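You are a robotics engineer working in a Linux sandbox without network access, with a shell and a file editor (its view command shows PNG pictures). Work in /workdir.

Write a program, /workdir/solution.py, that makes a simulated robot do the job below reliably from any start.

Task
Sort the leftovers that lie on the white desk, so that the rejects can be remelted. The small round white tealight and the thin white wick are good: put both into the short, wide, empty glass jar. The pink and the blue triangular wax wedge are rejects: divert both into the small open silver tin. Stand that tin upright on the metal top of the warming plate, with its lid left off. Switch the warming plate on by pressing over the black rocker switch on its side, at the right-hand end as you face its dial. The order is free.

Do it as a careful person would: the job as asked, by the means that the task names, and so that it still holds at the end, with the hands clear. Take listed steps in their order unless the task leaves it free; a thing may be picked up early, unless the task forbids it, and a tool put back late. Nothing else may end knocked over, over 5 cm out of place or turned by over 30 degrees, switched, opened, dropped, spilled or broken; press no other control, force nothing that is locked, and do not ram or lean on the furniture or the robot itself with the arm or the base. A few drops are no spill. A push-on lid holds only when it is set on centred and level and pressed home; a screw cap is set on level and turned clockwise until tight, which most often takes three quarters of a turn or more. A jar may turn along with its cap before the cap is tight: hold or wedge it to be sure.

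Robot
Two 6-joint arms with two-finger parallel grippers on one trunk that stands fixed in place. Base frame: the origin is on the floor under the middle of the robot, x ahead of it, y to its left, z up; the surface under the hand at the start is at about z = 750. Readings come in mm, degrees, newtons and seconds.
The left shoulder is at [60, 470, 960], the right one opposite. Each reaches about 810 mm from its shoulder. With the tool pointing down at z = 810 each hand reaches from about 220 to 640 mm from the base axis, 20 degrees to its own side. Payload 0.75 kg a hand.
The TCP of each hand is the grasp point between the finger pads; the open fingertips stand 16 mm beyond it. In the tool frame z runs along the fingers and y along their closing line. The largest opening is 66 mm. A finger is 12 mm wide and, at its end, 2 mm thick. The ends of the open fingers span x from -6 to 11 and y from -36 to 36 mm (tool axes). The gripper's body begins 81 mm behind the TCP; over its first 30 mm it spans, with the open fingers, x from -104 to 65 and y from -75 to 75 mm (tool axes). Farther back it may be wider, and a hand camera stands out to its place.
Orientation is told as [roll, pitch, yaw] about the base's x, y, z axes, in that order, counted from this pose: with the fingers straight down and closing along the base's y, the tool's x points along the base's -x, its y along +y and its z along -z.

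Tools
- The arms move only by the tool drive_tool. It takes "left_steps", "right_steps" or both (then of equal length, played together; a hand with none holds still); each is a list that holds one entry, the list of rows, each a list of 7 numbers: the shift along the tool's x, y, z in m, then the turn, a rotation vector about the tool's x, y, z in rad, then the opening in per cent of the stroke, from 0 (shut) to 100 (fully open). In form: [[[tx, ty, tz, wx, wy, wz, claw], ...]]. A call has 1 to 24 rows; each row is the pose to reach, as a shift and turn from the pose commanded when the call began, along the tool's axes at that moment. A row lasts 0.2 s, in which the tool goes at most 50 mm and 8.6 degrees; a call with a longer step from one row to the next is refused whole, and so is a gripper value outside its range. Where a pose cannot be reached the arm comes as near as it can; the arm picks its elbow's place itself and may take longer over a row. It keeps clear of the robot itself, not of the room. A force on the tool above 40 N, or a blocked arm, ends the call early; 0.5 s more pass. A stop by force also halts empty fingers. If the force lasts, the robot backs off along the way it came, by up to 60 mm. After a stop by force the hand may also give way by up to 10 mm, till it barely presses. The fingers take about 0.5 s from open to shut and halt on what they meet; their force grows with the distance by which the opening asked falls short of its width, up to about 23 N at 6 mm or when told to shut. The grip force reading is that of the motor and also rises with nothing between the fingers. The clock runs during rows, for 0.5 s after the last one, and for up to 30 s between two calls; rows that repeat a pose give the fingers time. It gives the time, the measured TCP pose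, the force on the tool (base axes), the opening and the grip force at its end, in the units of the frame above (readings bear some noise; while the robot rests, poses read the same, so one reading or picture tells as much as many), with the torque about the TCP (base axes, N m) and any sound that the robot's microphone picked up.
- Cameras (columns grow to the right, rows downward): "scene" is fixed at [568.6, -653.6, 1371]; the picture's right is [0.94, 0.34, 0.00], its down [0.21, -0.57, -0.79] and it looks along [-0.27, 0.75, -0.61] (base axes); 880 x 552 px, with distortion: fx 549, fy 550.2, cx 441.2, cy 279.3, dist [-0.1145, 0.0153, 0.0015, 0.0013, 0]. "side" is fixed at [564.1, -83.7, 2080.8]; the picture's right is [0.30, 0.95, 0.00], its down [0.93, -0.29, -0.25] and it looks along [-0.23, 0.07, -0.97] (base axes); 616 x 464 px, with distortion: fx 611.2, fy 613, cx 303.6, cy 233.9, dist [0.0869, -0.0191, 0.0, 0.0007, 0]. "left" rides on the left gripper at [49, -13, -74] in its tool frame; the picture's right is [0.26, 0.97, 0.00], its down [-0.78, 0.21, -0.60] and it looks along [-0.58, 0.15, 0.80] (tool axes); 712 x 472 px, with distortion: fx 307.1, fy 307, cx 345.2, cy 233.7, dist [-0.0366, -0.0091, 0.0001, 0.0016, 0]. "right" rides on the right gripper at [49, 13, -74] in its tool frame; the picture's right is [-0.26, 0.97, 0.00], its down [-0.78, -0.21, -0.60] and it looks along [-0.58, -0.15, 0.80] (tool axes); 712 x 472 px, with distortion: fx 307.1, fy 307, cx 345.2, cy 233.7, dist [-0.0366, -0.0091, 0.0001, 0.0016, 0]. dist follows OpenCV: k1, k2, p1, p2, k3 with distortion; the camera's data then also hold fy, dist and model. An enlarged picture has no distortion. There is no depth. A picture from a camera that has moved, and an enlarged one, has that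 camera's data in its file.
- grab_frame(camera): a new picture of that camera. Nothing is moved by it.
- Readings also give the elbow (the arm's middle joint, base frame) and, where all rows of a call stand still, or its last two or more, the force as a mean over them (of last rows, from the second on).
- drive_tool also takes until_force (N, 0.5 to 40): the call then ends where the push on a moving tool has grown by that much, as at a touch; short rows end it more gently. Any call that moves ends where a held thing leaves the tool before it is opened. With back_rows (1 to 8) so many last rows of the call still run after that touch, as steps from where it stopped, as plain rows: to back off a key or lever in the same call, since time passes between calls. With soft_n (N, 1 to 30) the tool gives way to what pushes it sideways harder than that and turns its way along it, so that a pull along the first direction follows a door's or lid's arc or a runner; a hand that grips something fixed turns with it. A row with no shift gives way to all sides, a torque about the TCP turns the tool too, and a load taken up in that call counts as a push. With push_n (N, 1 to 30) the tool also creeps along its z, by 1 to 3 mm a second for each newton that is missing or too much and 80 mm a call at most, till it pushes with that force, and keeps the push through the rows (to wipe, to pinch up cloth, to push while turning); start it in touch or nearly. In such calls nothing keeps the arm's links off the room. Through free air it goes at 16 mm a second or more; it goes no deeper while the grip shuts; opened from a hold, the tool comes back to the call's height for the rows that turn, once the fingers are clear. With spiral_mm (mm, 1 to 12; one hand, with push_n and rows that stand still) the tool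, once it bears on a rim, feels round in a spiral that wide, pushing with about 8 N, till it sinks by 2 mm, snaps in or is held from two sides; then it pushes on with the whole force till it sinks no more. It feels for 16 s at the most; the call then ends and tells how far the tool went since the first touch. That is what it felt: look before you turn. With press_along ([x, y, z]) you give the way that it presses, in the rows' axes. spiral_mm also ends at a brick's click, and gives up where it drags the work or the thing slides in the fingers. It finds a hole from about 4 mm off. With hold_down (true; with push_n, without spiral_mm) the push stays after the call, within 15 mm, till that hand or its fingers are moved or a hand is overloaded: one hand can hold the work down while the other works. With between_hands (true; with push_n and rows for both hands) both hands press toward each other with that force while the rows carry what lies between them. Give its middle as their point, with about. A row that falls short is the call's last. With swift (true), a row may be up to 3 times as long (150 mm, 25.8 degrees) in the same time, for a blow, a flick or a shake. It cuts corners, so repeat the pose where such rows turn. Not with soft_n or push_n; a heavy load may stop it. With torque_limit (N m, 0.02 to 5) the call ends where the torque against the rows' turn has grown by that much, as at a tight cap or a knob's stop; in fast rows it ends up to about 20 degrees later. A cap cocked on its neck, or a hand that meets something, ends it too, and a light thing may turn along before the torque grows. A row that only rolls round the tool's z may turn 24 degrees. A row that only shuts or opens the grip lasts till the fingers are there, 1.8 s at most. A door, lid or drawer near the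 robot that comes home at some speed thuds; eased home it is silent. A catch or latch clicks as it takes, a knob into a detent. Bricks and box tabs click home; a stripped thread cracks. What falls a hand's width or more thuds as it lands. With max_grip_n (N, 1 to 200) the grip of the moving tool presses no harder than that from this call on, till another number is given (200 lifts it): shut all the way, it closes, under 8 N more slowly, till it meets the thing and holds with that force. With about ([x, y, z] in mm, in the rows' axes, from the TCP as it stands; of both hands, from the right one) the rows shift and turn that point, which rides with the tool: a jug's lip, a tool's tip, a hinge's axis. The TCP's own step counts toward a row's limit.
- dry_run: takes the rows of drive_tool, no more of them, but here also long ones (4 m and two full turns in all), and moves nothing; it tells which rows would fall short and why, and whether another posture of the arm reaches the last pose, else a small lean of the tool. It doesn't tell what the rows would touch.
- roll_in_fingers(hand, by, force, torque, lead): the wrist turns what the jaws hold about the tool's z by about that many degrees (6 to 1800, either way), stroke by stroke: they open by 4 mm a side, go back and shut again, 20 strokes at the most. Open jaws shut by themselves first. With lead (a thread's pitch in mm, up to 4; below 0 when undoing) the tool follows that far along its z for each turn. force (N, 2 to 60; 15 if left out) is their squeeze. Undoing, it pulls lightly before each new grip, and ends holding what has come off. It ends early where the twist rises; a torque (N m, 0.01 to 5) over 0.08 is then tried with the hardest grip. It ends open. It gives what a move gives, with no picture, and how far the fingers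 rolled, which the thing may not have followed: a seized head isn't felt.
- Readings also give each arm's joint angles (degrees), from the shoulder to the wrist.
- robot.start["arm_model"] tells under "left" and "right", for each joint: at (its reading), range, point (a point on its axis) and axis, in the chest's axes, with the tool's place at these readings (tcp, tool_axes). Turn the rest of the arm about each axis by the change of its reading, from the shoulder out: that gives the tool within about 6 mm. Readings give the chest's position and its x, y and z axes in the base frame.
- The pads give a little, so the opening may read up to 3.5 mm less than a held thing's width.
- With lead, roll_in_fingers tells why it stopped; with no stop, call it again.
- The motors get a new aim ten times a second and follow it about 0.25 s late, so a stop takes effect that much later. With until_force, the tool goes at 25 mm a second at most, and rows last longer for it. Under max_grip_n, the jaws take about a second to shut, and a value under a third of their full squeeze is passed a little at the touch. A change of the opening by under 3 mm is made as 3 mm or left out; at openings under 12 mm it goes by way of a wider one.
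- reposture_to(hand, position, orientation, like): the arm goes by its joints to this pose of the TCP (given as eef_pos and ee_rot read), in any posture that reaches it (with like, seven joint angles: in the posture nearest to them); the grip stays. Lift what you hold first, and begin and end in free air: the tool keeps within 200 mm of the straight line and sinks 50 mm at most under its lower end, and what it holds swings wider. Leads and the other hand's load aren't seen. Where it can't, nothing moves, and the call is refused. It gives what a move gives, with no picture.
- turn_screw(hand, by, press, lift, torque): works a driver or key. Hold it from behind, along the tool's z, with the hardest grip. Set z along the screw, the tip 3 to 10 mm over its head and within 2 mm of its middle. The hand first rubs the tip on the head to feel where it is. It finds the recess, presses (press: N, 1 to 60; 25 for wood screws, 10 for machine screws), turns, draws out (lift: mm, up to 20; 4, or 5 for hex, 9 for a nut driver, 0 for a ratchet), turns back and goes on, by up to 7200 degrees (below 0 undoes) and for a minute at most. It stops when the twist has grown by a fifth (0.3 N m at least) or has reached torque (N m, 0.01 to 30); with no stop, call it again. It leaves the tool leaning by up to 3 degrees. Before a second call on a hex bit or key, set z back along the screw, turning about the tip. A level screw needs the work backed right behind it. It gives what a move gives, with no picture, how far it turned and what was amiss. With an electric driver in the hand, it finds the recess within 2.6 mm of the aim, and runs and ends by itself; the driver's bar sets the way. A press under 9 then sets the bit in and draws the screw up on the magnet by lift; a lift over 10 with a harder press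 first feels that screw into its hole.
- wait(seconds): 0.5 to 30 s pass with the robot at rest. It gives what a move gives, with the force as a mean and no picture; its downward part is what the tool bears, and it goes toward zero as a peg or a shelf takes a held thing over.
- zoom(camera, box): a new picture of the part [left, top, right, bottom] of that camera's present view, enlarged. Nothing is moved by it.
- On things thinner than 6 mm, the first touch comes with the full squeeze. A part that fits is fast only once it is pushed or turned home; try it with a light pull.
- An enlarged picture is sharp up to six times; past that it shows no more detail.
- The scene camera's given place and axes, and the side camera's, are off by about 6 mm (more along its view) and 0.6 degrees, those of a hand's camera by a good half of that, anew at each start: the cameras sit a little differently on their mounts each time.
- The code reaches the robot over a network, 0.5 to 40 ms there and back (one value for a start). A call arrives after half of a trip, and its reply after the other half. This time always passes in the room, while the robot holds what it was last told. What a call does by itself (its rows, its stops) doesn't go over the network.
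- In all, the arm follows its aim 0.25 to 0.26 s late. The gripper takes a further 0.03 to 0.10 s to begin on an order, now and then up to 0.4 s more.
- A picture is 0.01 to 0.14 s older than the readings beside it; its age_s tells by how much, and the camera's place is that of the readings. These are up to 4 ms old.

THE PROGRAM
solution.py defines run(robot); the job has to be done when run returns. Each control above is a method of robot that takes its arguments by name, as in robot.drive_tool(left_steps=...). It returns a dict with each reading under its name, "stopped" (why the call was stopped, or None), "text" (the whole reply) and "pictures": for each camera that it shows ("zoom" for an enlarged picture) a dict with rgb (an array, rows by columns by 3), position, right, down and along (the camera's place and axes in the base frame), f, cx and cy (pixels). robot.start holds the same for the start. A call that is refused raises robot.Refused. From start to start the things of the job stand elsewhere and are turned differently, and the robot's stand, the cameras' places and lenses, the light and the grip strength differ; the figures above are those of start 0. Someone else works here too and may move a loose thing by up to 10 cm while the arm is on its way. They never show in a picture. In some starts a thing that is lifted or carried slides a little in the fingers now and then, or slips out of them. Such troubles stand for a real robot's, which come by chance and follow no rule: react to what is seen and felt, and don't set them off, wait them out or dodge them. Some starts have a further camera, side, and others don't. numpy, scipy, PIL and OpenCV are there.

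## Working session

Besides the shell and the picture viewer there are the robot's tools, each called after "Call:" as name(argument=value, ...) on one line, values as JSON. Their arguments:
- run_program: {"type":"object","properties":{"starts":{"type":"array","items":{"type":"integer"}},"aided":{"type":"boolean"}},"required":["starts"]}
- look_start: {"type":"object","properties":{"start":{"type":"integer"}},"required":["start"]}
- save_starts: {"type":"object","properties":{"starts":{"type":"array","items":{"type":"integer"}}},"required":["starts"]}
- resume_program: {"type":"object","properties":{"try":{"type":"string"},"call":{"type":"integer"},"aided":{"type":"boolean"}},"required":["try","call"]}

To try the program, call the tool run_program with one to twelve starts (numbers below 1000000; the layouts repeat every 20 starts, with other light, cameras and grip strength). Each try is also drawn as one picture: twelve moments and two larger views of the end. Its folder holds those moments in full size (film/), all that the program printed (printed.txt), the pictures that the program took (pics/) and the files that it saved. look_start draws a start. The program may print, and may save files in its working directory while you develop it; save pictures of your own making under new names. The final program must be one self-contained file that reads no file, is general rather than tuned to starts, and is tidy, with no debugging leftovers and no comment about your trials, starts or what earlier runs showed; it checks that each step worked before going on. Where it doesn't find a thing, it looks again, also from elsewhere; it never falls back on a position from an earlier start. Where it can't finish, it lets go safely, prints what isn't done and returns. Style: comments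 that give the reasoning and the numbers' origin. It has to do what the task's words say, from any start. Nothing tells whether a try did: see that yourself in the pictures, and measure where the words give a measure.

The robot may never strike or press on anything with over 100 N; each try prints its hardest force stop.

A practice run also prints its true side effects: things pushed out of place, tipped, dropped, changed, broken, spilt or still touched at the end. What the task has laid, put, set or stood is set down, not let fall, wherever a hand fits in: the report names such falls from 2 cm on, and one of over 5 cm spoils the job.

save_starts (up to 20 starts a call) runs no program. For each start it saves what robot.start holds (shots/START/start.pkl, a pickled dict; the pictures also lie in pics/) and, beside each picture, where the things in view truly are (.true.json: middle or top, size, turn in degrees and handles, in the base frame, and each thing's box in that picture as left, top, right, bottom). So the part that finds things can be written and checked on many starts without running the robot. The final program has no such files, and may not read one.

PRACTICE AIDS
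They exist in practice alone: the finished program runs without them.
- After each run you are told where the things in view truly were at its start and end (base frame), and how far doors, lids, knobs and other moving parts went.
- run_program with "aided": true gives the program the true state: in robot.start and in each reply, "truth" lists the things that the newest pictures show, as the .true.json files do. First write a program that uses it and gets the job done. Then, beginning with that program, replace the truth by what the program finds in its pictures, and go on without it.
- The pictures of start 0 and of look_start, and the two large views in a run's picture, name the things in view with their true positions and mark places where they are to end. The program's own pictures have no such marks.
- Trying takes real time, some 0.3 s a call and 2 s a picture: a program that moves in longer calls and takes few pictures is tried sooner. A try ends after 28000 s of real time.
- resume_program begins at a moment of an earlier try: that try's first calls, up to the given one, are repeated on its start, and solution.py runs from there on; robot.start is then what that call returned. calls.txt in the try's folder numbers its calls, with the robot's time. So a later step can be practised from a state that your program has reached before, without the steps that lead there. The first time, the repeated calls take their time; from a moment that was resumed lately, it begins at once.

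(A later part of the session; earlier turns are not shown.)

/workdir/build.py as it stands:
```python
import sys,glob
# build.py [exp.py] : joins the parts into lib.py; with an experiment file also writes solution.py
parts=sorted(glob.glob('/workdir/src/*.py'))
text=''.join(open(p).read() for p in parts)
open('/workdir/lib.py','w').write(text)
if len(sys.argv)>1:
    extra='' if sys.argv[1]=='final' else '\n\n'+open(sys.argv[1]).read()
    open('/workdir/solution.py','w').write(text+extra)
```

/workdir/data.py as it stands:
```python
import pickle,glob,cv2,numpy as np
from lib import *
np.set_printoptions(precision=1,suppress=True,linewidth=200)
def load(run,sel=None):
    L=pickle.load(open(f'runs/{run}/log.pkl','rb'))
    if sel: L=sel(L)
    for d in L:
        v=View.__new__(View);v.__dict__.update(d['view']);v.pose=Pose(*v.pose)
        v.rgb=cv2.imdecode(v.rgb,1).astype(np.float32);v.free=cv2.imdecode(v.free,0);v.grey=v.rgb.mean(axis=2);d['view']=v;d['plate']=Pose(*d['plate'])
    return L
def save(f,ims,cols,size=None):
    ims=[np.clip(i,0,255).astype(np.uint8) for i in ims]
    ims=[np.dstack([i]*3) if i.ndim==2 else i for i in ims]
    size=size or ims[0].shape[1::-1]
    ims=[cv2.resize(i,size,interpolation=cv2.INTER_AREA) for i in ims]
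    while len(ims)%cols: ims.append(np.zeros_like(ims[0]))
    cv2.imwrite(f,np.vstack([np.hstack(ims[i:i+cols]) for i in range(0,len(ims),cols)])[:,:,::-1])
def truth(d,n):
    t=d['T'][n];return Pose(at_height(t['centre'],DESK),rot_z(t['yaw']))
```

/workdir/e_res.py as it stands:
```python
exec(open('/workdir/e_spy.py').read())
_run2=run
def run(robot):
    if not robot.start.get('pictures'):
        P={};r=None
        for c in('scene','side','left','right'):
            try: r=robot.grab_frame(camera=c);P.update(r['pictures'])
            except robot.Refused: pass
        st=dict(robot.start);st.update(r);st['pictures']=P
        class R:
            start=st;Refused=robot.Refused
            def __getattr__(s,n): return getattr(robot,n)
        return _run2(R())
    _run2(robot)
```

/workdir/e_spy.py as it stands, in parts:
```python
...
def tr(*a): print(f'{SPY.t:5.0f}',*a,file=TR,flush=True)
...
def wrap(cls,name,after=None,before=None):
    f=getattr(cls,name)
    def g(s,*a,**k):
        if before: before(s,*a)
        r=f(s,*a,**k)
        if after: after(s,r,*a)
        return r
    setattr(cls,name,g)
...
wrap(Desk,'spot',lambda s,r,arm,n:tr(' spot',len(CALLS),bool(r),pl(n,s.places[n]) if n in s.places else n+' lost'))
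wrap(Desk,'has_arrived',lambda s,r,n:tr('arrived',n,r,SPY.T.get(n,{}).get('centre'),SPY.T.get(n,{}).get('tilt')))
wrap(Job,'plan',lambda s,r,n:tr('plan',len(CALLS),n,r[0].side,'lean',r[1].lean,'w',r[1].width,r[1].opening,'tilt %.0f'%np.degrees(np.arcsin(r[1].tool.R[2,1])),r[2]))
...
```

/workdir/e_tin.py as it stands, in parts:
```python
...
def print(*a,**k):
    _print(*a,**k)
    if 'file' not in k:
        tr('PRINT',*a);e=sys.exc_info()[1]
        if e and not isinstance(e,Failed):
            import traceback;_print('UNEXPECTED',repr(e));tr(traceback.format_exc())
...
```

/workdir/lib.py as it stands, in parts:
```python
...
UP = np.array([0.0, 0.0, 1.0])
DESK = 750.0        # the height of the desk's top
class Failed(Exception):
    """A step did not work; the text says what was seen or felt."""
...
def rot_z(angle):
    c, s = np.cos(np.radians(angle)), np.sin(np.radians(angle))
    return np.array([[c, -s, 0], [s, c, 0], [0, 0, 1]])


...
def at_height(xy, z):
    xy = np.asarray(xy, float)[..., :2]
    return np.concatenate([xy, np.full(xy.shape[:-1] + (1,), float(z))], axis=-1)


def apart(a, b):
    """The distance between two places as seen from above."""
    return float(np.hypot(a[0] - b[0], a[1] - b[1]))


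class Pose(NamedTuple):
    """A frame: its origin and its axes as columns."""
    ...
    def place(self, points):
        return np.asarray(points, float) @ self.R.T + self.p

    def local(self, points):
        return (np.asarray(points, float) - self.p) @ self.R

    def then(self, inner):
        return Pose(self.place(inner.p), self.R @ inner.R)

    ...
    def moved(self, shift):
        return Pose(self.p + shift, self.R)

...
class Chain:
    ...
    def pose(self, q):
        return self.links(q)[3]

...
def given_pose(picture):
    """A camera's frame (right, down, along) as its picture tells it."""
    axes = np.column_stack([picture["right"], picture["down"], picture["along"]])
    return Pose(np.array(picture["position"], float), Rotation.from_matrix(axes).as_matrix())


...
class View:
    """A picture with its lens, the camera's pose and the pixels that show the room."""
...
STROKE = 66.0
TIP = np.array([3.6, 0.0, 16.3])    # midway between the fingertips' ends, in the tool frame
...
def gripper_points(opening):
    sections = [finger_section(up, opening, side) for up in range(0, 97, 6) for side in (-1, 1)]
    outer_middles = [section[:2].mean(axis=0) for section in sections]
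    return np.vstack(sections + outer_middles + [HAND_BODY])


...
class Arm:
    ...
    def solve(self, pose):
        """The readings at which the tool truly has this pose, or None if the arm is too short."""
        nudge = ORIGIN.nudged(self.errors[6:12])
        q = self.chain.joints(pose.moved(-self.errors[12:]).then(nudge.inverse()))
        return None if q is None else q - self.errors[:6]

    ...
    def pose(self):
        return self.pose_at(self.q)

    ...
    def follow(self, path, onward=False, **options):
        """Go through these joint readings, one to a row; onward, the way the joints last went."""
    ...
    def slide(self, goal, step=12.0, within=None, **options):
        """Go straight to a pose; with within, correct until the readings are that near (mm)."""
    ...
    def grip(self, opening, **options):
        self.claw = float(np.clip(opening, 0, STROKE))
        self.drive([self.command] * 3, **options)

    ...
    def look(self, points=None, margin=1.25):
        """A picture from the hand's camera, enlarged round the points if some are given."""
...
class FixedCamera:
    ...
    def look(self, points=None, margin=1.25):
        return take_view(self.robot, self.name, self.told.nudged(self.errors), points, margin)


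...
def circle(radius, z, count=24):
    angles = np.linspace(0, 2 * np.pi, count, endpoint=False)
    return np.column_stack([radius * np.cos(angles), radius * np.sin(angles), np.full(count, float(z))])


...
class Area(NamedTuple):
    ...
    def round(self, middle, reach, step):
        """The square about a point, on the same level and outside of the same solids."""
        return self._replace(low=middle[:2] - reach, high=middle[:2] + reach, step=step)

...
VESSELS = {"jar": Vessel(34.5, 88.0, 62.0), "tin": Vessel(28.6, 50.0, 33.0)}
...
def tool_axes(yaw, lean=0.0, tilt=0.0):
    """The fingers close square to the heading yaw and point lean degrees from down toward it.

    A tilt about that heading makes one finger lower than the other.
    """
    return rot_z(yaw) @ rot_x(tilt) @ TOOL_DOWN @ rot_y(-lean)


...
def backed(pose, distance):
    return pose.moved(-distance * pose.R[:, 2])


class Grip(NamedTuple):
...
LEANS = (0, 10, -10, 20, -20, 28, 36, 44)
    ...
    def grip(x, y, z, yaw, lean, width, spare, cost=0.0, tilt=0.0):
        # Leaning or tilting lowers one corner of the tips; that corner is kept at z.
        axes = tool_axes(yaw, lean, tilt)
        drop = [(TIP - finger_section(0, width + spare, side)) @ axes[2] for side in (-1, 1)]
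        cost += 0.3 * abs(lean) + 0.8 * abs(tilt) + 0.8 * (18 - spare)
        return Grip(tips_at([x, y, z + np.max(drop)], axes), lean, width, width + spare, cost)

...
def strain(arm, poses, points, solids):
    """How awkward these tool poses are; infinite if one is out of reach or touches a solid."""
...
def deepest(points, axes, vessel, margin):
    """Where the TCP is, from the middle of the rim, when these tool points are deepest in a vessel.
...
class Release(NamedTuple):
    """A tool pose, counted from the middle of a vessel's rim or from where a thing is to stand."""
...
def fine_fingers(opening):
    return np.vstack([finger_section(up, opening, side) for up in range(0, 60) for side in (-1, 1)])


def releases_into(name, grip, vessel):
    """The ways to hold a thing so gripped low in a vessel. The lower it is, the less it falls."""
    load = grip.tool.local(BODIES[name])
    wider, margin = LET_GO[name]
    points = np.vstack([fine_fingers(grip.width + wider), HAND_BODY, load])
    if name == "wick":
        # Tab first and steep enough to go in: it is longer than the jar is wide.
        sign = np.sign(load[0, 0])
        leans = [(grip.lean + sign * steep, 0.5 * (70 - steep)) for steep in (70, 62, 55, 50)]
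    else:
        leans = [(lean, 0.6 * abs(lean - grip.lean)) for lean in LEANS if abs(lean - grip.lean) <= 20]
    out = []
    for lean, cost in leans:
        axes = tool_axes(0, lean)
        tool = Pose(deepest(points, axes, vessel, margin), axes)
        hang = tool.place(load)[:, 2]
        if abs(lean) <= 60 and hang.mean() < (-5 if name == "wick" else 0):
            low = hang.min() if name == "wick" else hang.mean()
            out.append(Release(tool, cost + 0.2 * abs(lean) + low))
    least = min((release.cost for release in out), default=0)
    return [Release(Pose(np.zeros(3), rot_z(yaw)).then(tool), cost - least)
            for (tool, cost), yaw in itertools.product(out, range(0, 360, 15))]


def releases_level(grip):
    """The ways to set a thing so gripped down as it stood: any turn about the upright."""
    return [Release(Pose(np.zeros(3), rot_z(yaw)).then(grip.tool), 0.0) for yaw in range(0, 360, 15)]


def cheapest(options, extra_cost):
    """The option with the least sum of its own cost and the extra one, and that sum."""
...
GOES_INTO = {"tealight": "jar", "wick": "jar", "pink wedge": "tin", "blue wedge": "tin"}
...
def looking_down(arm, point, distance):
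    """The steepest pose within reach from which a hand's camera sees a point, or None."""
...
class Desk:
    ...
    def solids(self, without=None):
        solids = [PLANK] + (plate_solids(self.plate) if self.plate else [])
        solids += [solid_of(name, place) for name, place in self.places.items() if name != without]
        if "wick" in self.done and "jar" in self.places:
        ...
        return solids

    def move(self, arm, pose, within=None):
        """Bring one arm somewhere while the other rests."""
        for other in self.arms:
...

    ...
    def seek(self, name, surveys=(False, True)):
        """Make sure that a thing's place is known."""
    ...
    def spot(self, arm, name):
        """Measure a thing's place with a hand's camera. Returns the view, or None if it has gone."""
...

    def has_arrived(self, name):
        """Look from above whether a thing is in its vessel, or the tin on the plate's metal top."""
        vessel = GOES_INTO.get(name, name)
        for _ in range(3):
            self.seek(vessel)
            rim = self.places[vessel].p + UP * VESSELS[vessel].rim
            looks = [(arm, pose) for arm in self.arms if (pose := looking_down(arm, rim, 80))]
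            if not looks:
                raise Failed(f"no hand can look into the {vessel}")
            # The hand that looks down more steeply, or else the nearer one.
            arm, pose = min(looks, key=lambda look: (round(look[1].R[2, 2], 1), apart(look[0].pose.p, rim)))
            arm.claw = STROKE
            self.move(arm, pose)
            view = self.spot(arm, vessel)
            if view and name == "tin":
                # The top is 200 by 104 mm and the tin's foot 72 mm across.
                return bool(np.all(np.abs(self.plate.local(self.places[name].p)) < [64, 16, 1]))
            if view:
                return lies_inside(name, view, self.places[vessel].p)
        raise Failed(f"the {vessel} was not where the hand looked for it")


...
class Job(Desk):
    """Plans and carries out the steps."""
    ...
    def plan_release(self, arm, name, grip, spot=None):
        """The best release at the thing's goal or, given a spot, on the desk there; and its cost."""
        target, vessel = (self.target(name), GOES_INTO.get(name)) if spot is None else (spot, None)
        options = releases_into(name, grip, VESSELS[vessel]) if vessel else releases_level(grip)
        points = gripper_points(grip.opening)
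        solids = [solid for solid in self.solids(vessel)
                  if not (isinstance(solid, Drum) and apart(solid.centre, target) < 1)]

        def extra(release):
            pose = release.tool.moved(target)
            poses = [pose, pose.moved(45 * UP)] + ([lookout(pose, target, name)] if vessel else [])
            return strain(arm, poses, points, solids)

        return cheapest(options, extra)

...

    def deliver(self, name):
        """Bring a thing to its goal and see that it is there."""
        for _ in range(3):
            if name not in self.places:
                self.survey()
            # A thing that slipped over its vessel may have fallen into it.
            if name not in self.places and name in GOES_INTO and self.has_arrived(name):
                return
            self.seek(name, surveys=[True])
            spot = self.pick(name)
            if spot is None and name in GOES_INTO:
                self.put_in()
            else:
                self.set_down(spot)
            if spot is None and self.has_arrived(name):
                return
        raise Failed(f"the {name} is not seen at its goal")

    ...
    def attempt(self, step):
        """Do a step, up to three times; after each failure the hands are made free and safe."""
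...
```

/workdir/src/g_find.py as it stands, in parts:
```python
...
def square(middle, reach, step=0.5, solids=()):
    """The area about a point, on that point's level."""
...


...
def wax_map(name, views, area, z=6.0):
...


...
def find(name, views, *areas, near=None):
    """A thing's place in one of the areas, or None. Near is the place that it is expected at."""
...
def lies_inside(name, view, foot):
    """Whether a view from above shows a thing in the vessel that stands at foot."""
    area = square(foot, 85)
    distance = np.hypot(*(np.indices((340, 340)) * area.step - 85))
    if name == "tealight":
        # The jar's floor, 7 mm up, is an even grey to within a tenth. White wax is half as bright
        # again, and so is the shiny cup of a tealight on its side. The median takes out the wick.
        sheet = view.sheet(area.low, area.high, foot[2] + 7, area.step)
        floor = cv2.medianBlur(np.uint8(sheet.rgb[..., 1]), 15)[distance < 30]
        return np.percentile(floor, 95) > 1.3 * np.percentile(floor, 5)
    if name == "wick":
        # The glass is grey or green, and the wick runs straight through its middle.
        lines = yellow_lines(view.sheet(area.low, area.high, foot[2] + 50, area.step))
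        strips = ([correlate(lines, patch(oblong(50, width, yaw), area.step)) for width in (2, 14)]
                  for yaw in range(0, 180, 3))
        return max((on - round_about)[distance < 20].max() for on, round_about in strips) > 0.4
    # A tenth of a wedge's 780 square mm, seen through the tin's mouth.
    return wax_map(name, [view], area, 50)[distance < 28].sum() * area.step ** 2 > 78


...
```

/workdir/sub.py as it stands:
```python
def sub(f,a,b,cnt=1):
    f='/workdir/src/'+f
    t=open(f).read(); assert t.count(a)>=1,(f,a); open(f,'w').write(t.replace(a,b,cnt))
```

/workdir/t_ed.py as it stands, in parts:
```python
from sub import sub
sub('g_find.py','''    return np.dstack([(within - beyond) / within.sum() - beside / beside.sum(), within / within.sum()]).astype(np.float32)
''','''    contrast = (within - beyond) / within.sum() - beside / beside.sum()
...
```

View /tmp/m1.png

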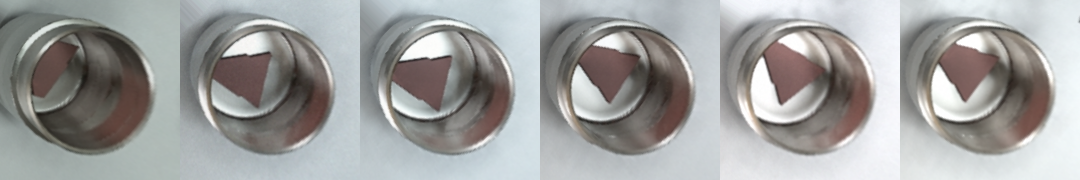

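```bash
cd /workdir && grep -ln "def lies_inside\|def releases_level\|def has_arrived" src/*.py && python - <<'E'
from sub import sub
sub('g_find.py','''    # A tenth of a wedge's 780 square mm, seen through the tin's mouth.
    return wax_map(name, [view], area, 50)[distance < 28].sum() * area.step ** 2 > 78
''','''    # A tenth of a wedge's 780 square mm is seen through the tin's mouth, and none over its rim.
    wax = wax_map(name, [view], area, 50) * area.step ** 2
    return wax[distance < 28].sum() > 78 and wax[(distance > 33) & (distance < 45)].sum() < 30


def lies_high(name, view, foot):
    """Whether a wedge rests on the tin's rim, or in its neck on top of one that stands upright.

    Up there it shows its whole 780 square mm; on the floor, farther from the camera, under 640.
    Its mirror image in the tin's wall is a patch of its own.
    """
    area = square(foot, 55)
    patches, _ = ndimage.label(wax_map(name, [view], area, 50) > 0.4)
    return np.bincount(patches.ravel())[1:].max(initial=0) * area.step ** 2 > 690
''')
E
python build.py; cat > t_t5.py <<'E'
from data import *
import os,json,multiprocessing as mp
from PIL import Image
cv2.setNumThreads(1)
def big(n,v,foot):
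    area = square(foot, 55)
    patches, _ = ndimage.label(wax_map(n, [v], area, 50) > 0.4)
    a=square(foot,85);dist=np.hypot(*(np.indices((340,340))*.5-85))
    return int(np.bincount(patches.ravel())[1:].max(initial=0)/4),int(wax_map(n,[v],a,50)[(dist>33)&(dist<45)].sum()/4),bool(lies_inside(n,v,foot))
def one(run):
    out=[]
    for d in load(run,lambda L:[d for d in L if d['tag']=='spot tin' and not d['held'] and d['arm'][2]>60]):
        if 'tin' not in d['T'] or d['T']['tin']['centre'][2]>850: continue
        p=find('tin',[d['view']],square(at_height(d['T']['tin']['centre'],DESK),40))
        if not p: continue
        n='blue wedge' if 'pink wedge' in d['done'] else 'pink wedge'
        if n in d['done'] or n not in d['T']: continue
        t=d['T'][n]
        if apart(t['centre'],d['T']['tin']['centre'])>50: continue
        out.append((*big(n,d['view'],p.p),n[:4],int(t['centre'][2]),run))
    return out
runs=[r.split('/')[1] for r in sorted(glob.glob('runs/0[23]*/log.pkl'))]
with mp.Pool(os.cpu_count()) as p: R=sum(p.map(one,runs),[])
R.sort(reverse=True)
for r in R[:4]: print(r)
print(len(R),np.percentile([r[0] for r in R],[5,50,95]),max(r[1] for r in R),all(r[2] for r in R))
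for f,xy in [('runs/031_start5180/pics/297_left',(311,115))]+[(f[:-4],(269,121)) for f in sorted(glob.glob('runs/026_start65/pics/*_left.png'))]:
    j=json.load(open(f+'.json'));j=j.get('camera',j) if isinstance(j.get('camera'),dict) else j
    j['rgb']=np.array(Image.open(f+'.png').convert('RGB'));v=View(j,given_pose(j))
    if apart(v.pose.p,xy)>60 or v.pose.p[2]>1020: continue
    p=find('tin',[v],square(at_height(xy,DESK),70))
    if p: print(f,v.pose.p,big('blue wedge',v,p.p))
E
python t_t5.py
```

```text
src/g_find.py
src/h_plan.py
src/i_job.py
(582, 0, True, 'blue', 763, '027_start49')
(580, 0, True, 'blue', 763, '023_start42')
(577, 0, True, 'pink', 757, '023_start53')
(574, 0, True, 'blue', 763, '027_start45')
72 [422.4 553.  572.4] 6 True
runs/031_start5180/pics/297_left [283.8 117.7 970.9] (908, 0, True)
runs/026_start65/pics/299_left [266.6  83.3 939.9] (0, 0, False)
runs/026_start65/pics/301_left [265.9  84.1 864.2] (0, 0, False)
runs/026_start65/pics/311_left [265.9  83.7 876.3] (0, 0, False)
runs/026_start65/pics/314_left [237.4 152.9 955.5] (0, 0, False)
runs/026_start65/pics/315_left [237.  153.4 955.6] (0, 0, False)
runs/026_start65/pics/318_left [232.4 158.3 903.1] (0, 0, False)
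runs/026_start65/pics/324_left [247.2 130.7 974.8] (0, 0, False)
runs/026_start65/pics/383_left [260.5 169.7 980.2] (948, 266, False)
```

```bash
cd /workdir && python - <<'E'
from sub import sub
sub('g_find.py','''    Up there it shows its whole 780 square mm; on the floor, farther from the camera, under 640.
    Its mirror image in the tin's wall is a patch of its own.
''','''    Up there it covers its whole 780 square mm and more with its sides. On the floor, a quarter
    farther from the camera, it covers under 600; its mirror image in the wall is a patch apart.
''')
sub('g_find.py','> 690\n','> 720\n')
sub('h_plan.py','''def releases_into(name''','''def turned_about(tool, cost):
    """A tool pose at every turn about the upright, for the vessels and the tin are round."""
    return [Release(Pose(np.zeros(3), rot_z(yaw)).then(tool), cost) for yaw in range(0, 360, 15)]


def releases_into(name''')
sub('h_plan.py','''    return [Release(Pose(np.zeros(3), rot_z(yaw)).then(tool), cost - least)
            for (tool, cost), yaw in itertools.product(out, range(0, 360, 15))]


def releases_level(grip):
    """The ways to set a thing so gripped down as it stood: any turn about the upright."""
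    return [Release(Pose(np.zeros(3), rot_z(yaw)).then(grip.tool), 0.0) for yaw in range(0, 360, 15)]
''','''    return [release for tool, cost in out for release in turned_about(tool, cost - least)]


STIR = 10.0     # the radius on which the fingertips stir in the tin


def dips():
    """The ways to hold the shut fingers as deep in the tin as leaves room to stir, and 2 mm more."""
    leaning = [(tool_axes(0, lean), abs(lean)) for lean in LEANS]
    return [dip for axes, cost in leaning
            for dip in turned_about(Pose(deepest(fine_fingers(0.0), axes, VESSELS["tin"], STIR + 2), axes), cost)]
''')
sub('i_job.py','if vessel else releases_level(grip)','if vessel else turned_about(grip.tool, 0.0)')
old=open('src/i_job.py').read()
a=old.index('    def has_arrived(self, name):');b=old.index('\n\n# ----',a)
sub('i_job.py',old[a:b],'''    def look_into(self, vessel):
        """Bring a hand's camera over a vessel. Returns the arm, its view and the vessel's foot."""
        for _ in range(3):
            self.seek(vessel)
            rim = self.places[vessel].p + UP * VESSELS[vessel].rim
            looks = [(arm, pose) for arm in self.arms if (pose := looking_down(arm, rim, 80))]
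            if not looks:
                raise Failed(f"no hand can look into the {vessel}")
            # The hand that looks down more steeply, or else the nearer one.
            arm, pose = min(looks, key=lambda look: (round(look[1].R[2, 2], 1), apart(look[0].pose.p, rim)))
            arm.claw = STROKE
            self.move(arm, pose)
            view = self.spot(arm, vessel)
            if view:
                return arm, view, self.places[vessel].p
        raise Failed(f"the {vessel} was not where the hand looked for it")
''')
sub('i_job.py','''    def deliver(self, name):''','''    def stir(self, arm):
        """Circle the shut fingertips down into the tin. A wedge that lies high falls in, or else out."""
        rim = self.places["tin"].p + UP * VESSELS["tin"].rim
        rounds = circle(STIR, 0, 8)

        def extra(dip):
            low = dip.tool.moved(rim)
            poses = [low.moved(offset) for offset in rounds[::2]] + [backed(low, 45)]
            return strain(arm, poses, gripper_points(0.0), self.solids("tin"))

        dip, _ = cheapest(dips(), extra)
        if dip is None:
            raise Failed(f"the {arm.side} hand cannot reach into the tin")
        low, arm.claw = dip.tool.moved(rim), 0.0
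        self.move(arm, backed(low, 45), within=1.5)
        # It sinks 5 mm in a round, and no farther once it is held back by as much: a few newtons.
        for back in range(30, -1, -5):
            pose = backed(low, back)
            arm.follow([arm.solve(pose.moved(offset)) for offset in rounds] + [arm.solve(pose)] * 2)
            if arm.pose.p[2] - pose.p[2] > 5:
                break
        arm.slide(backed(low, 45), 8)

    def has_arrived(self, name):
        """See from above whether a thing is down in its vessel, or the tin on the plate's metal top."""
        arm, view, foot = self.look_into(GOES_INTO.get(name, name))
        if name == "tin":
            # The top is 200 by 104 mm and the tin's foot 72 mm across.
            return bool(np.all(np.abs(self.plate.local(foot)) < [64, 16, 1]))
        for _ in range(2):
            if "wedge" in name and lies_high(name, view, foot):
                self.stir(arm)
                arm, view, foot = self.look_into("tin")
        return lies_inside(name, view, foot)

    def deliver(self, name):''')
E
sed -i "s/wrap(Desk,'has_arrived'/wrap(Job,'has_arrived'/" e_spy.py
cat >> e_spy.py <<'E'
wrap(Job,'stir',lambda s,r,a:tr(' stirred',len(CALLS),{n:(SPY.T[n]['centre'],SPY.T[n].get('tilt')) for n in SPY.T if 'wedge' in n or n=='tin'}),lambda s,a:tr(' stir',len(CALLS),a.side))
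E
cat > e_stir.py <<'E'
exec(open('/workdir/e_res.py').read())
def _work(s):
    s.done|={'tealight','wick','pink wedge'}
    s.attempt('blue wedge')
Job.work=_work
E
python build.py e_stir.py; python -c "
from lib import *
for d in dips()[::24]: print(d.cost,d.tool.place(TIP).round(1))"; sed -n 305,316p runs/026_start65/calls.txt | tr '\n' ';'; sed -n 255,268p runs/031_start5180/calls.txt | tr '\n' ';'
```

```text
0 [ -1.6   0.  -23. ]
10 [  3.3   0.  -21.8]
10 [ -6.4   0.  -22.2]
20 [  8.2   0.  -19.8]
20 [-11.    0.  -18.8]
28 [ 10.5   0.  -17. ]
36 [ 10.7   0.  -12.4]
44 [12.7  0.  -9.8]
305 459.5 s grab_frame;306 465.4 s drive_tool;307 466.8 s drive_tool;308 467.7 s drive_tool;309 469.2 s drive_tool;310 469.2 s grab_frame;311 470.3 s wait;312 471.8 s drive_tool;313 473.4 s drive_tool;314 474.7 s drive_tool;315 475.5 s reposture_to;316 478.0 s drive_tool;255 407.3 s drive_tool;256 408.3 s drive_tool;257 409.2 s drive_tool;258 409.2 s grab_frame;259 410.8 s drive_tool;260 412.1 s drive_tool;261 413.5 s drive_tool;262 414.4 s drive_tool;263 415.5 s drive_tool;264 416.8 s drive_tool;265 418.6 s drive_tool;266 420.5 s drive_tool;267 420.6 s grab_frame;268 423.1 s drive_tool;
```

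Call:
resume_program(try="026_start65", call=316, aided=true)

```text
start 65: the program ran to its end; ended at 710 s after 161 calls; force stops 0; side effects: none; picture: runs/033_start65/film.png
truly, at the start (base frame, mm): tealight middle [501.0, -178.0, 758.0], turned 108.0 degrees; empty candle jar middle [288.0, -158.0, 794.0], turned -159.0 degrees; waxed wick middle [436.0, -91.0, 758.0], turned -18.0 degrees; wax wedge middle [338.0, -11.0, 753.0], turned -96.0 degrees; candle tin middle [271.0, 120.0, 775.0], turned 120.0 degrees; wax wedge middle [290.0, 223.0, 753.0], turned -167.0 degrees; warming plate top [537.0, 159.0, 862.0], turned -82.0 degrees; warming plate switch middle [568.0, 6.0, 806.0], turned to -0.0 degrees (shut 0.0, open 24.0); warming plate dial middle [452.0, 125.0, 795.0], turned to 0.0 degrees (shut 0.0, open 210.0); warming plate middle [541.0, 151.0, 806.0], turned -82.0 degrees; heat gun middle [500.0, 452.0, 774.0], turned -103.0 degrees; heat gun switch middle [508.0, 491.0, 803.0], turned to -0.0 degrees (shut 0.0, open 24.0)
truly, at the end (base frame, mm): tealight middle [287.0, -159.0, 765.0], turned 139.0 degrees; empty candle jar middle [288.0, -158.0, 794.0], turned -159.0 degrees; waxed wick middle [285.0, -160.0, 805.0], turned -179.0 degrees; wax wedge middle [267.0, 114.0, 757.0], turned -170.0 degrees; candle tin middle [271.0, 120.0, 775.0], turned 120.0 degrees; wax wedge middle [280.0, 120.0, 763.0], turned 50.0 degrees; warming plate top [537.0, 159.0, 862.0], turned -82.0 degrees; warming plate switch middle [568.0, 6.0, 806.0], turned to -0.0 degrees (shut 0.0, open 24.0); heat gun switch middle [508.0, 491.0, 803.0], turned to -0.0 degrees (shut 0.0, open 24.0); heat gun middle [500.0, 452.0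, 774.0], turned -103.0 degrees; heat gun cord middle [548.0, 701.0, 947.0]; wax wedge middle [261.0, 720.0, 753.0], turned 50.0 degrees; candle tin lid middle [550.0, -320.0, 755.0], turned -90.0 degrees; wax wedge middle [214.0, 726.0, 753.0], turned -75.0 degrees; wax wedge middle [303.0, 755.0, 753.0], turned -80.0 degrees; wax wedge middle [243.0, 760.0, 753.0], turned 110.0 degrees
truly, parts that move: warming plate switch turns from 0 (shut) to 24 (open) degrees: -0 at the start, -0 to -0 on the way, -0 at the end; warming plate dial turns from 0 (shut) to 210 (open) degrees: 0 at the start, 0 to 0 on the way, 0 at the end; heat gun switch turns from 0 (shut) to 24 (open) degrees: -0 at the start, -0 to -0 on the way, -0 at the end; front box flap turns from 0 (shut) to 200 (open) degrees: 181.1 at the start, 181.1 to 181.1 on the way, 181.1 at the end; tare key slides from 0 (shut) to 2 (open) mm: -0 at the start, -0 to -0 on the way, -0 at the end
Not done: tin, switch
```

Call:
resume_program(try="031_start5180", call=266, aided=true)

```text
start 5180: the program ran to its end; ended at 564 s after 105 calls; force stops 0; side effects: none; picture: runs/034_start5180/film.png
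truly, at the start (base frame, mm): tealight middle [469.0, -263.0, 758.0], turned 18.0 degrees; empty candle jar middle [261.0, -263.0, 794.0], turned -127.0 degrees; waxed wick middle [369.0, -97.0, 758.0], turned 71.0 degrees; wax wedge middle [228.0, 14.0, 753.0], turned 103.0 degrees; candle tin middle [311.0, 115.0, 775.0], turned 10.0 degrees; wax wedge middle [397.0, 288.0, 753.0], turned 59.0 degrees; warming plate top [537.0, 159.0, 862.0], turned -82.0 degrees; warming plate switch middle [568.0, 6.0, 806.0], turned to -0.0 degrees (shut 0.0, open 24.0); warming plate dial middle [452.0, 125.0, 795.0], turned to 0.0 degrees (shut 0.0, open 210.0); warming plate middle [541.0, 151.0, 806.0], turned -82.0 degrees; candle tin lid middle [550.0, -320.0, 755.0], turned -90.0 degrees
truly, at the end (base frame, mm): tealight middle [259.0, -268.0, 765.0], turned 34.0 degrees; empty candle jar middle [261.0, -263.0, 794.0], turned -127.0 degrees; waxed wick middle [250.0, -274.0, 822.0], turned -135.0 degrees; wax wedge middle [297.0, 108.0, 757.0], turned -122.0 degrees; candle tin middle [310.0, 113.0, 775.0], turned 17.0 degrees; wax wedge middle [315.0, 126.0, 761.0], turned 33.0 degrees; warming plate top [537.0, 159.0, 862.0], turned -82.0 degrees; warming plate switch middle [568.0, 6.0, 806.0], turned to -0.0 degrees (shut 0.0, open 24.0); heat gun switch middle [508.0, 491.0, 803.0], turned to -0.0 degrees (shut 0.0, open 24.0); heat gun middle [500.0, 452.0, 774.0], turned -103.0 degrees; heat gun cord middle [548.0, 701.0, 947.0]; wax wedge middle [261.0, 720.0, 753.0], turned 50.0 degrees; candle tin lid middle [550.0, -320.0, 755.0], turned -90.0 degrees; wax wedge middle [214.0, 726.0, 753.0], turned -75.0 degrees; wax wedge middle [303.0, 755.0, 753.0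], turned -80.0 degrees; wax wedge middle [243.0, 760.0, 753.0], turned 110.0 degrees
truly, parts that move: warming plate switch turns from 0 (shut) to 24 (open) degrees: -0 at the start, -0 to -0 on the way, -0 at the end; warming plate dial turns from 0 (shut) to 210 (open) degrees: 0 at the start, 0 to 0 on the way, 0 at the end; heat gun switch turns from 0 (shut) to 24 (open) degrees: -0 at the start, -0 to -0 on the way, -0 at the end; front box flap turns from 0 (shut) to 200 (open) degrees: 181.1 at the start, 181.1 to 181.1 on the way, 181.1 at the end; left box flap turns from 0 (shut) to 200 (open) degrees: 158.1 at the start, 158.1 to 158.1 on the way, 158.1 at the end; tare key slides from 0 (shut) to 2 (open) mm: -0 at the start, -0 to -0 on the way, -0 at the end
Not done: tin, switch
```

```bash
cd /workdir && cut -c1-230 runs/033_start65/trace.txt; echo; cut -c1-230 runs/034_start5180/trace.txt; python - <<'E'
import pickle,re
for r in ('033_start65','034_start5180'):
    C=pickle.load(open(f'runs/{r}/calls.pkl','rb'))
    print([re.search(r'left_contact_force: (.*)',c[2])[1] for c in C[-14:] if c[0]=='drive_tool'])
E
cat e_slip.py
```

```text
  559 survey 63 jar[ 288. -157.] e[-0.5  1.5] tin[269. 121.] e[-2.   1.3] lid[ 549. -319.] e[-0.9  1.1]
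  595 survey 91 jar[ 287. -156.] e[-0.6  1.6] tin[269. 121.] e[-2.   1.4] lid[ 548. -316.] e[-2.2  4.1]
  609  spot 94 True tin[269. 121.] e[-2.2  0.9]
  609  stir 94 left
  633  stirred 105 {'pink wedge': ([267.0, 114.0, 757.0], 0), 'blue wedge': ([295.0, 185.0, 753.0], 180), 'tin': ([271.0, 120.0, 775.0], 0)}
  635  spot 107 True tin[269. 121.] e[-2.5  1. ]
  635 arrived blue wedge False [295.0, 185.0, 753.0] 180
  652 survey 129 jar[ 288. -157.] e[-0.4  1.5] tin[269. 121.] e[-2.   1.4] lid[ 549. -318.] e[-1.2  2. ] blue[293. 187.]6° e[-2.2  1.7]179°
  652 plan 129 blue wedge left lean -10 w 34.5 52.5 tilt 0 None
  669  spot 132 True blue[293. 187.]9° e[-2.3  1.7]-178°
  673  spot 134 True blue[292. 187.]6° e[-2.5  1.7]179°
  685  hold 33.6 [-5.4  6.1 15.9] 160
  685  picked 144 33.6
  694  hold 33.6 [-6.6  6.7 15.7] 160
  694  spot 147 True tin[269. 121.] e[-2.1  1.2]
  699  spot 150 True tin[269. 121.] e[-2.4  0.6]
  701  letgo 151 33.6 lean 10 low 789.8
  707  spot 156 True tin[269. 121.] e[-2.1  1.1]
  707 arrived blue wedge True [280.0, 120.0, 763.0] 180
  710 PRINT Not done: tin, switch

  488 survey 58 jar[ 259. -265.] e[-1.8 -2.4] tin[307. 113.] e[-4.  -1.9] lid[ 547. -318.] e[-3.   1.7]
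  524 survey 86 jar[ 260. -266.] e[-1.4 -2.7] tin[307. 113.] e[-4. -2.]
  537  spot 89 True tin[307. 113.] e[-3.9 -2.5]
  537  stir 89 left
  547   MOVED tin [-2. -7.  0.] [43, 636]
  559  stirred 98 {'pink wedge': ([315.0, 126.0, 761.0], 13), 'blue wedge': ([297.0, 108.0, 757.0], 180), 'tin': ([310.0, 113.0, 775.0], 0)}
  560  spot 100 True tin[306. 110.] e[-4.  -2.7]
  560 arrived blue wedge True [297.0, 108.0, 757.0] 180
  564 PRINT Not done: tin, switch
['[-8.3, 13.0, -0.6]', '[2.6, -4.1, 5.9]', '[7.4, -10.7, -5.3]', '[1.7, -2.7, 4.7]', '[-1.5, 4.0, -0.7]', '[-1.1, 3.0, -0.7]', '[-1.3, 2.7, -8.9]', '[-2.1, 3.2, -8.6]', '[-1.5, -0.1, -9.8]']
['[-10.8, 17.7, -1.8]', '[1.5, -3.1, 6.1]', '[11.5, -15.9, -5.3]', '[10.3, -16.3, -6.1]', '[8.9, -15.7, -4.7]', '[10.3, -16.8, -7.2]', '[11.2, -16.2, -6.5]', '[11.0, -16.8, -7.5]', '[11.0, -15.3, -7.3]', '[-0.7, 1.2, -10.3]', '[-11.4, 17.5, -2.6]', '[0.8, -1.7, -10.2]']
exec(open('/workdir/e_res.py').read())
import os
RNG=np.random.default_rng(int(os.getcwd().split('start')[-1]))
DROP={n:int(RNG.integers(3,hi)) for n,hi in(('tealight',28),('wick',40),('pink wedge',34),('blue wedge',34),('tin',30))}
_follow=Arm.follow
def follow(s,path,*a,**k):
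    h=JOB[0].held
    if h and h[0] is s and h[1] in DROP and s.claw==0:
        n=h[1]
        if DROP[n]<=len(path):
            _follow(s,path[:DROP.pop(n)],*a,**k);low=s.pose.place(s.load)[:,2].min()
            s.grip(s.opening+16);s.slide(s.pose.moved(3*UP));s.grip(0);s.robot.grab_frame(camera='scene');t=SPY.T[n]
            tr('DROPPED',n,'from',s.pose.p,'low %.0f'%low,'->',t['centre'],t['tilt'],'opening',s.opening)
            s.command,s.way,s.unsure=s.told,np.zeros(6),True
            raise Stopped('dropped')
        DROP[n]-=len(path)
    _follow(s,path,*a,**k)
Arm.follow=follow
```

```bash
cd /workdir && grep -h "DROPPED" runs/*/trace.txt | awk '{$1="";print}' | sed 's/opening.*//; s/DROPPED //' | sort | cut -c1-110; grep -l "left the tool" runs/*/printed.txt | while read f; do echo $f $(grep "left the tool" $f | sed 's/the .* arm stopped: stopped//; s/(.*//' | tr '\n' ';') $(tail -1 $f); done; ls runs | grep -c start
```

```text
 blue wedge from [247.3 48.7 883.8] low 863 -> [271.0, 64.0, 753.0] 180 
 blue wedge from [256.5 -3.3 887.1] low 854 -> [241.0, 51.0, 753.0] 180 
 blue wedge from [273.1 137.2 886.1] low 864 -> [274.0, 141.0, 803.0] 0 
 blue wedge from [327.5 108.6 818.8] low 801 -> [331.0, 112.0, 763.0] 0 
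 pink wedge from [260.3 59.1 885.3] low 863 -> [261.0, 63.0, 753.0] 0 
 pink wedge from [308.9 48.7 883.3] low 863 -> [309.0, 47.0, 753.0] 0 
 pink wedge from [329. 110.8 883.1] low 863 -> [333.0, 112.0, 757.0] 0 
 pink wedge from [360.6 -71.7 862.9] low 842 -> [354.0, -75.0, 753.0] 0 
 tealight from [ 308.1 -278.6 881.8] low 849 -> [300.0, -281.0, 765.0] 0 
 tealight from [ 412.8 -290.1 903.1] low 870 -> [404.0, -294.0, 769.0] 90 
 tealight from [ 504.1 -173.1 829.2] low 795 -> [494.0, -188.0, 758.0] 0 
 tealight from [526.6 -95.3 894.1] low 862 -> [528.0, -98.0, 758.0] 0 
 tin from [297.7 133.4 930.4] low 869 -> [238.0, 100.0, 784.0] 97 
 tin from [390. 137.6 940.3] low 881 -> [377.0, 118.0, 775.0] 0 
 tin from [422.8 61.1 942.1] low 881 -> [393.0, 20.0, 775.0] 0 
 tin from [487.4 144.2 944.9] low 884 -> [491.0, 112.0, 887.0] 0 
 wick from [ 285.9 -129.7 956.5] low 933 -> [261.0, -119.0, 757.0] 30 
 wick from [ 311.9 -272.8 930.5] low 852 -> [288.0, -288.0, 822.0] 63 
 wick from [ 431.1 -321.5 935.7] low 857 -> [434.0, -329.0, 793.0] 53 
 wick from [460.9 -98. 797.6] low 776 -> [437.0, -89.0, 757.0] 30 
runs/023_start40/printed.txt pink wedge: in row 1 ; Not done: pink wedge
runs/028_start71/printed.txt blue wedge: in row 11 ; All done.
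runs/029_start686/printed.txt pink wedge: in row 4 ;tin: in row 6 ; All done.
runs/031_start5051/printed.txt tin: in row 6 ; All done.
runs/031_start5226/printed.txt pink wedge: in row 12 ; All done.
113
```

```bash
cd /workdir && python build.py final && cp solution.py sol_v3.py && python -c "import solution" && (python -m pyflakes solution.py 2>&1 | head -5); awk 'length>120' solution.py | wc -l; grep -n "releases_level\|open(\|truth\|pickle" solution.py; diff sol_v2.py solution.py | grep -c '^[<>]'; grep -n "def has_arrived\|def look_into\|def stir\|^class " solution.py | tail -7
```

```text
python3.13: No module named pyflakes
0
86
1405:class Press(NamedTuple):
1435:class Lost(Failed):
1457:class Desk:
1561:    def look_into(self, vessel):
1597:class Job(Desk):
1810:    def stir(self, arm):
1833:    def has_arrived(self, name):
```

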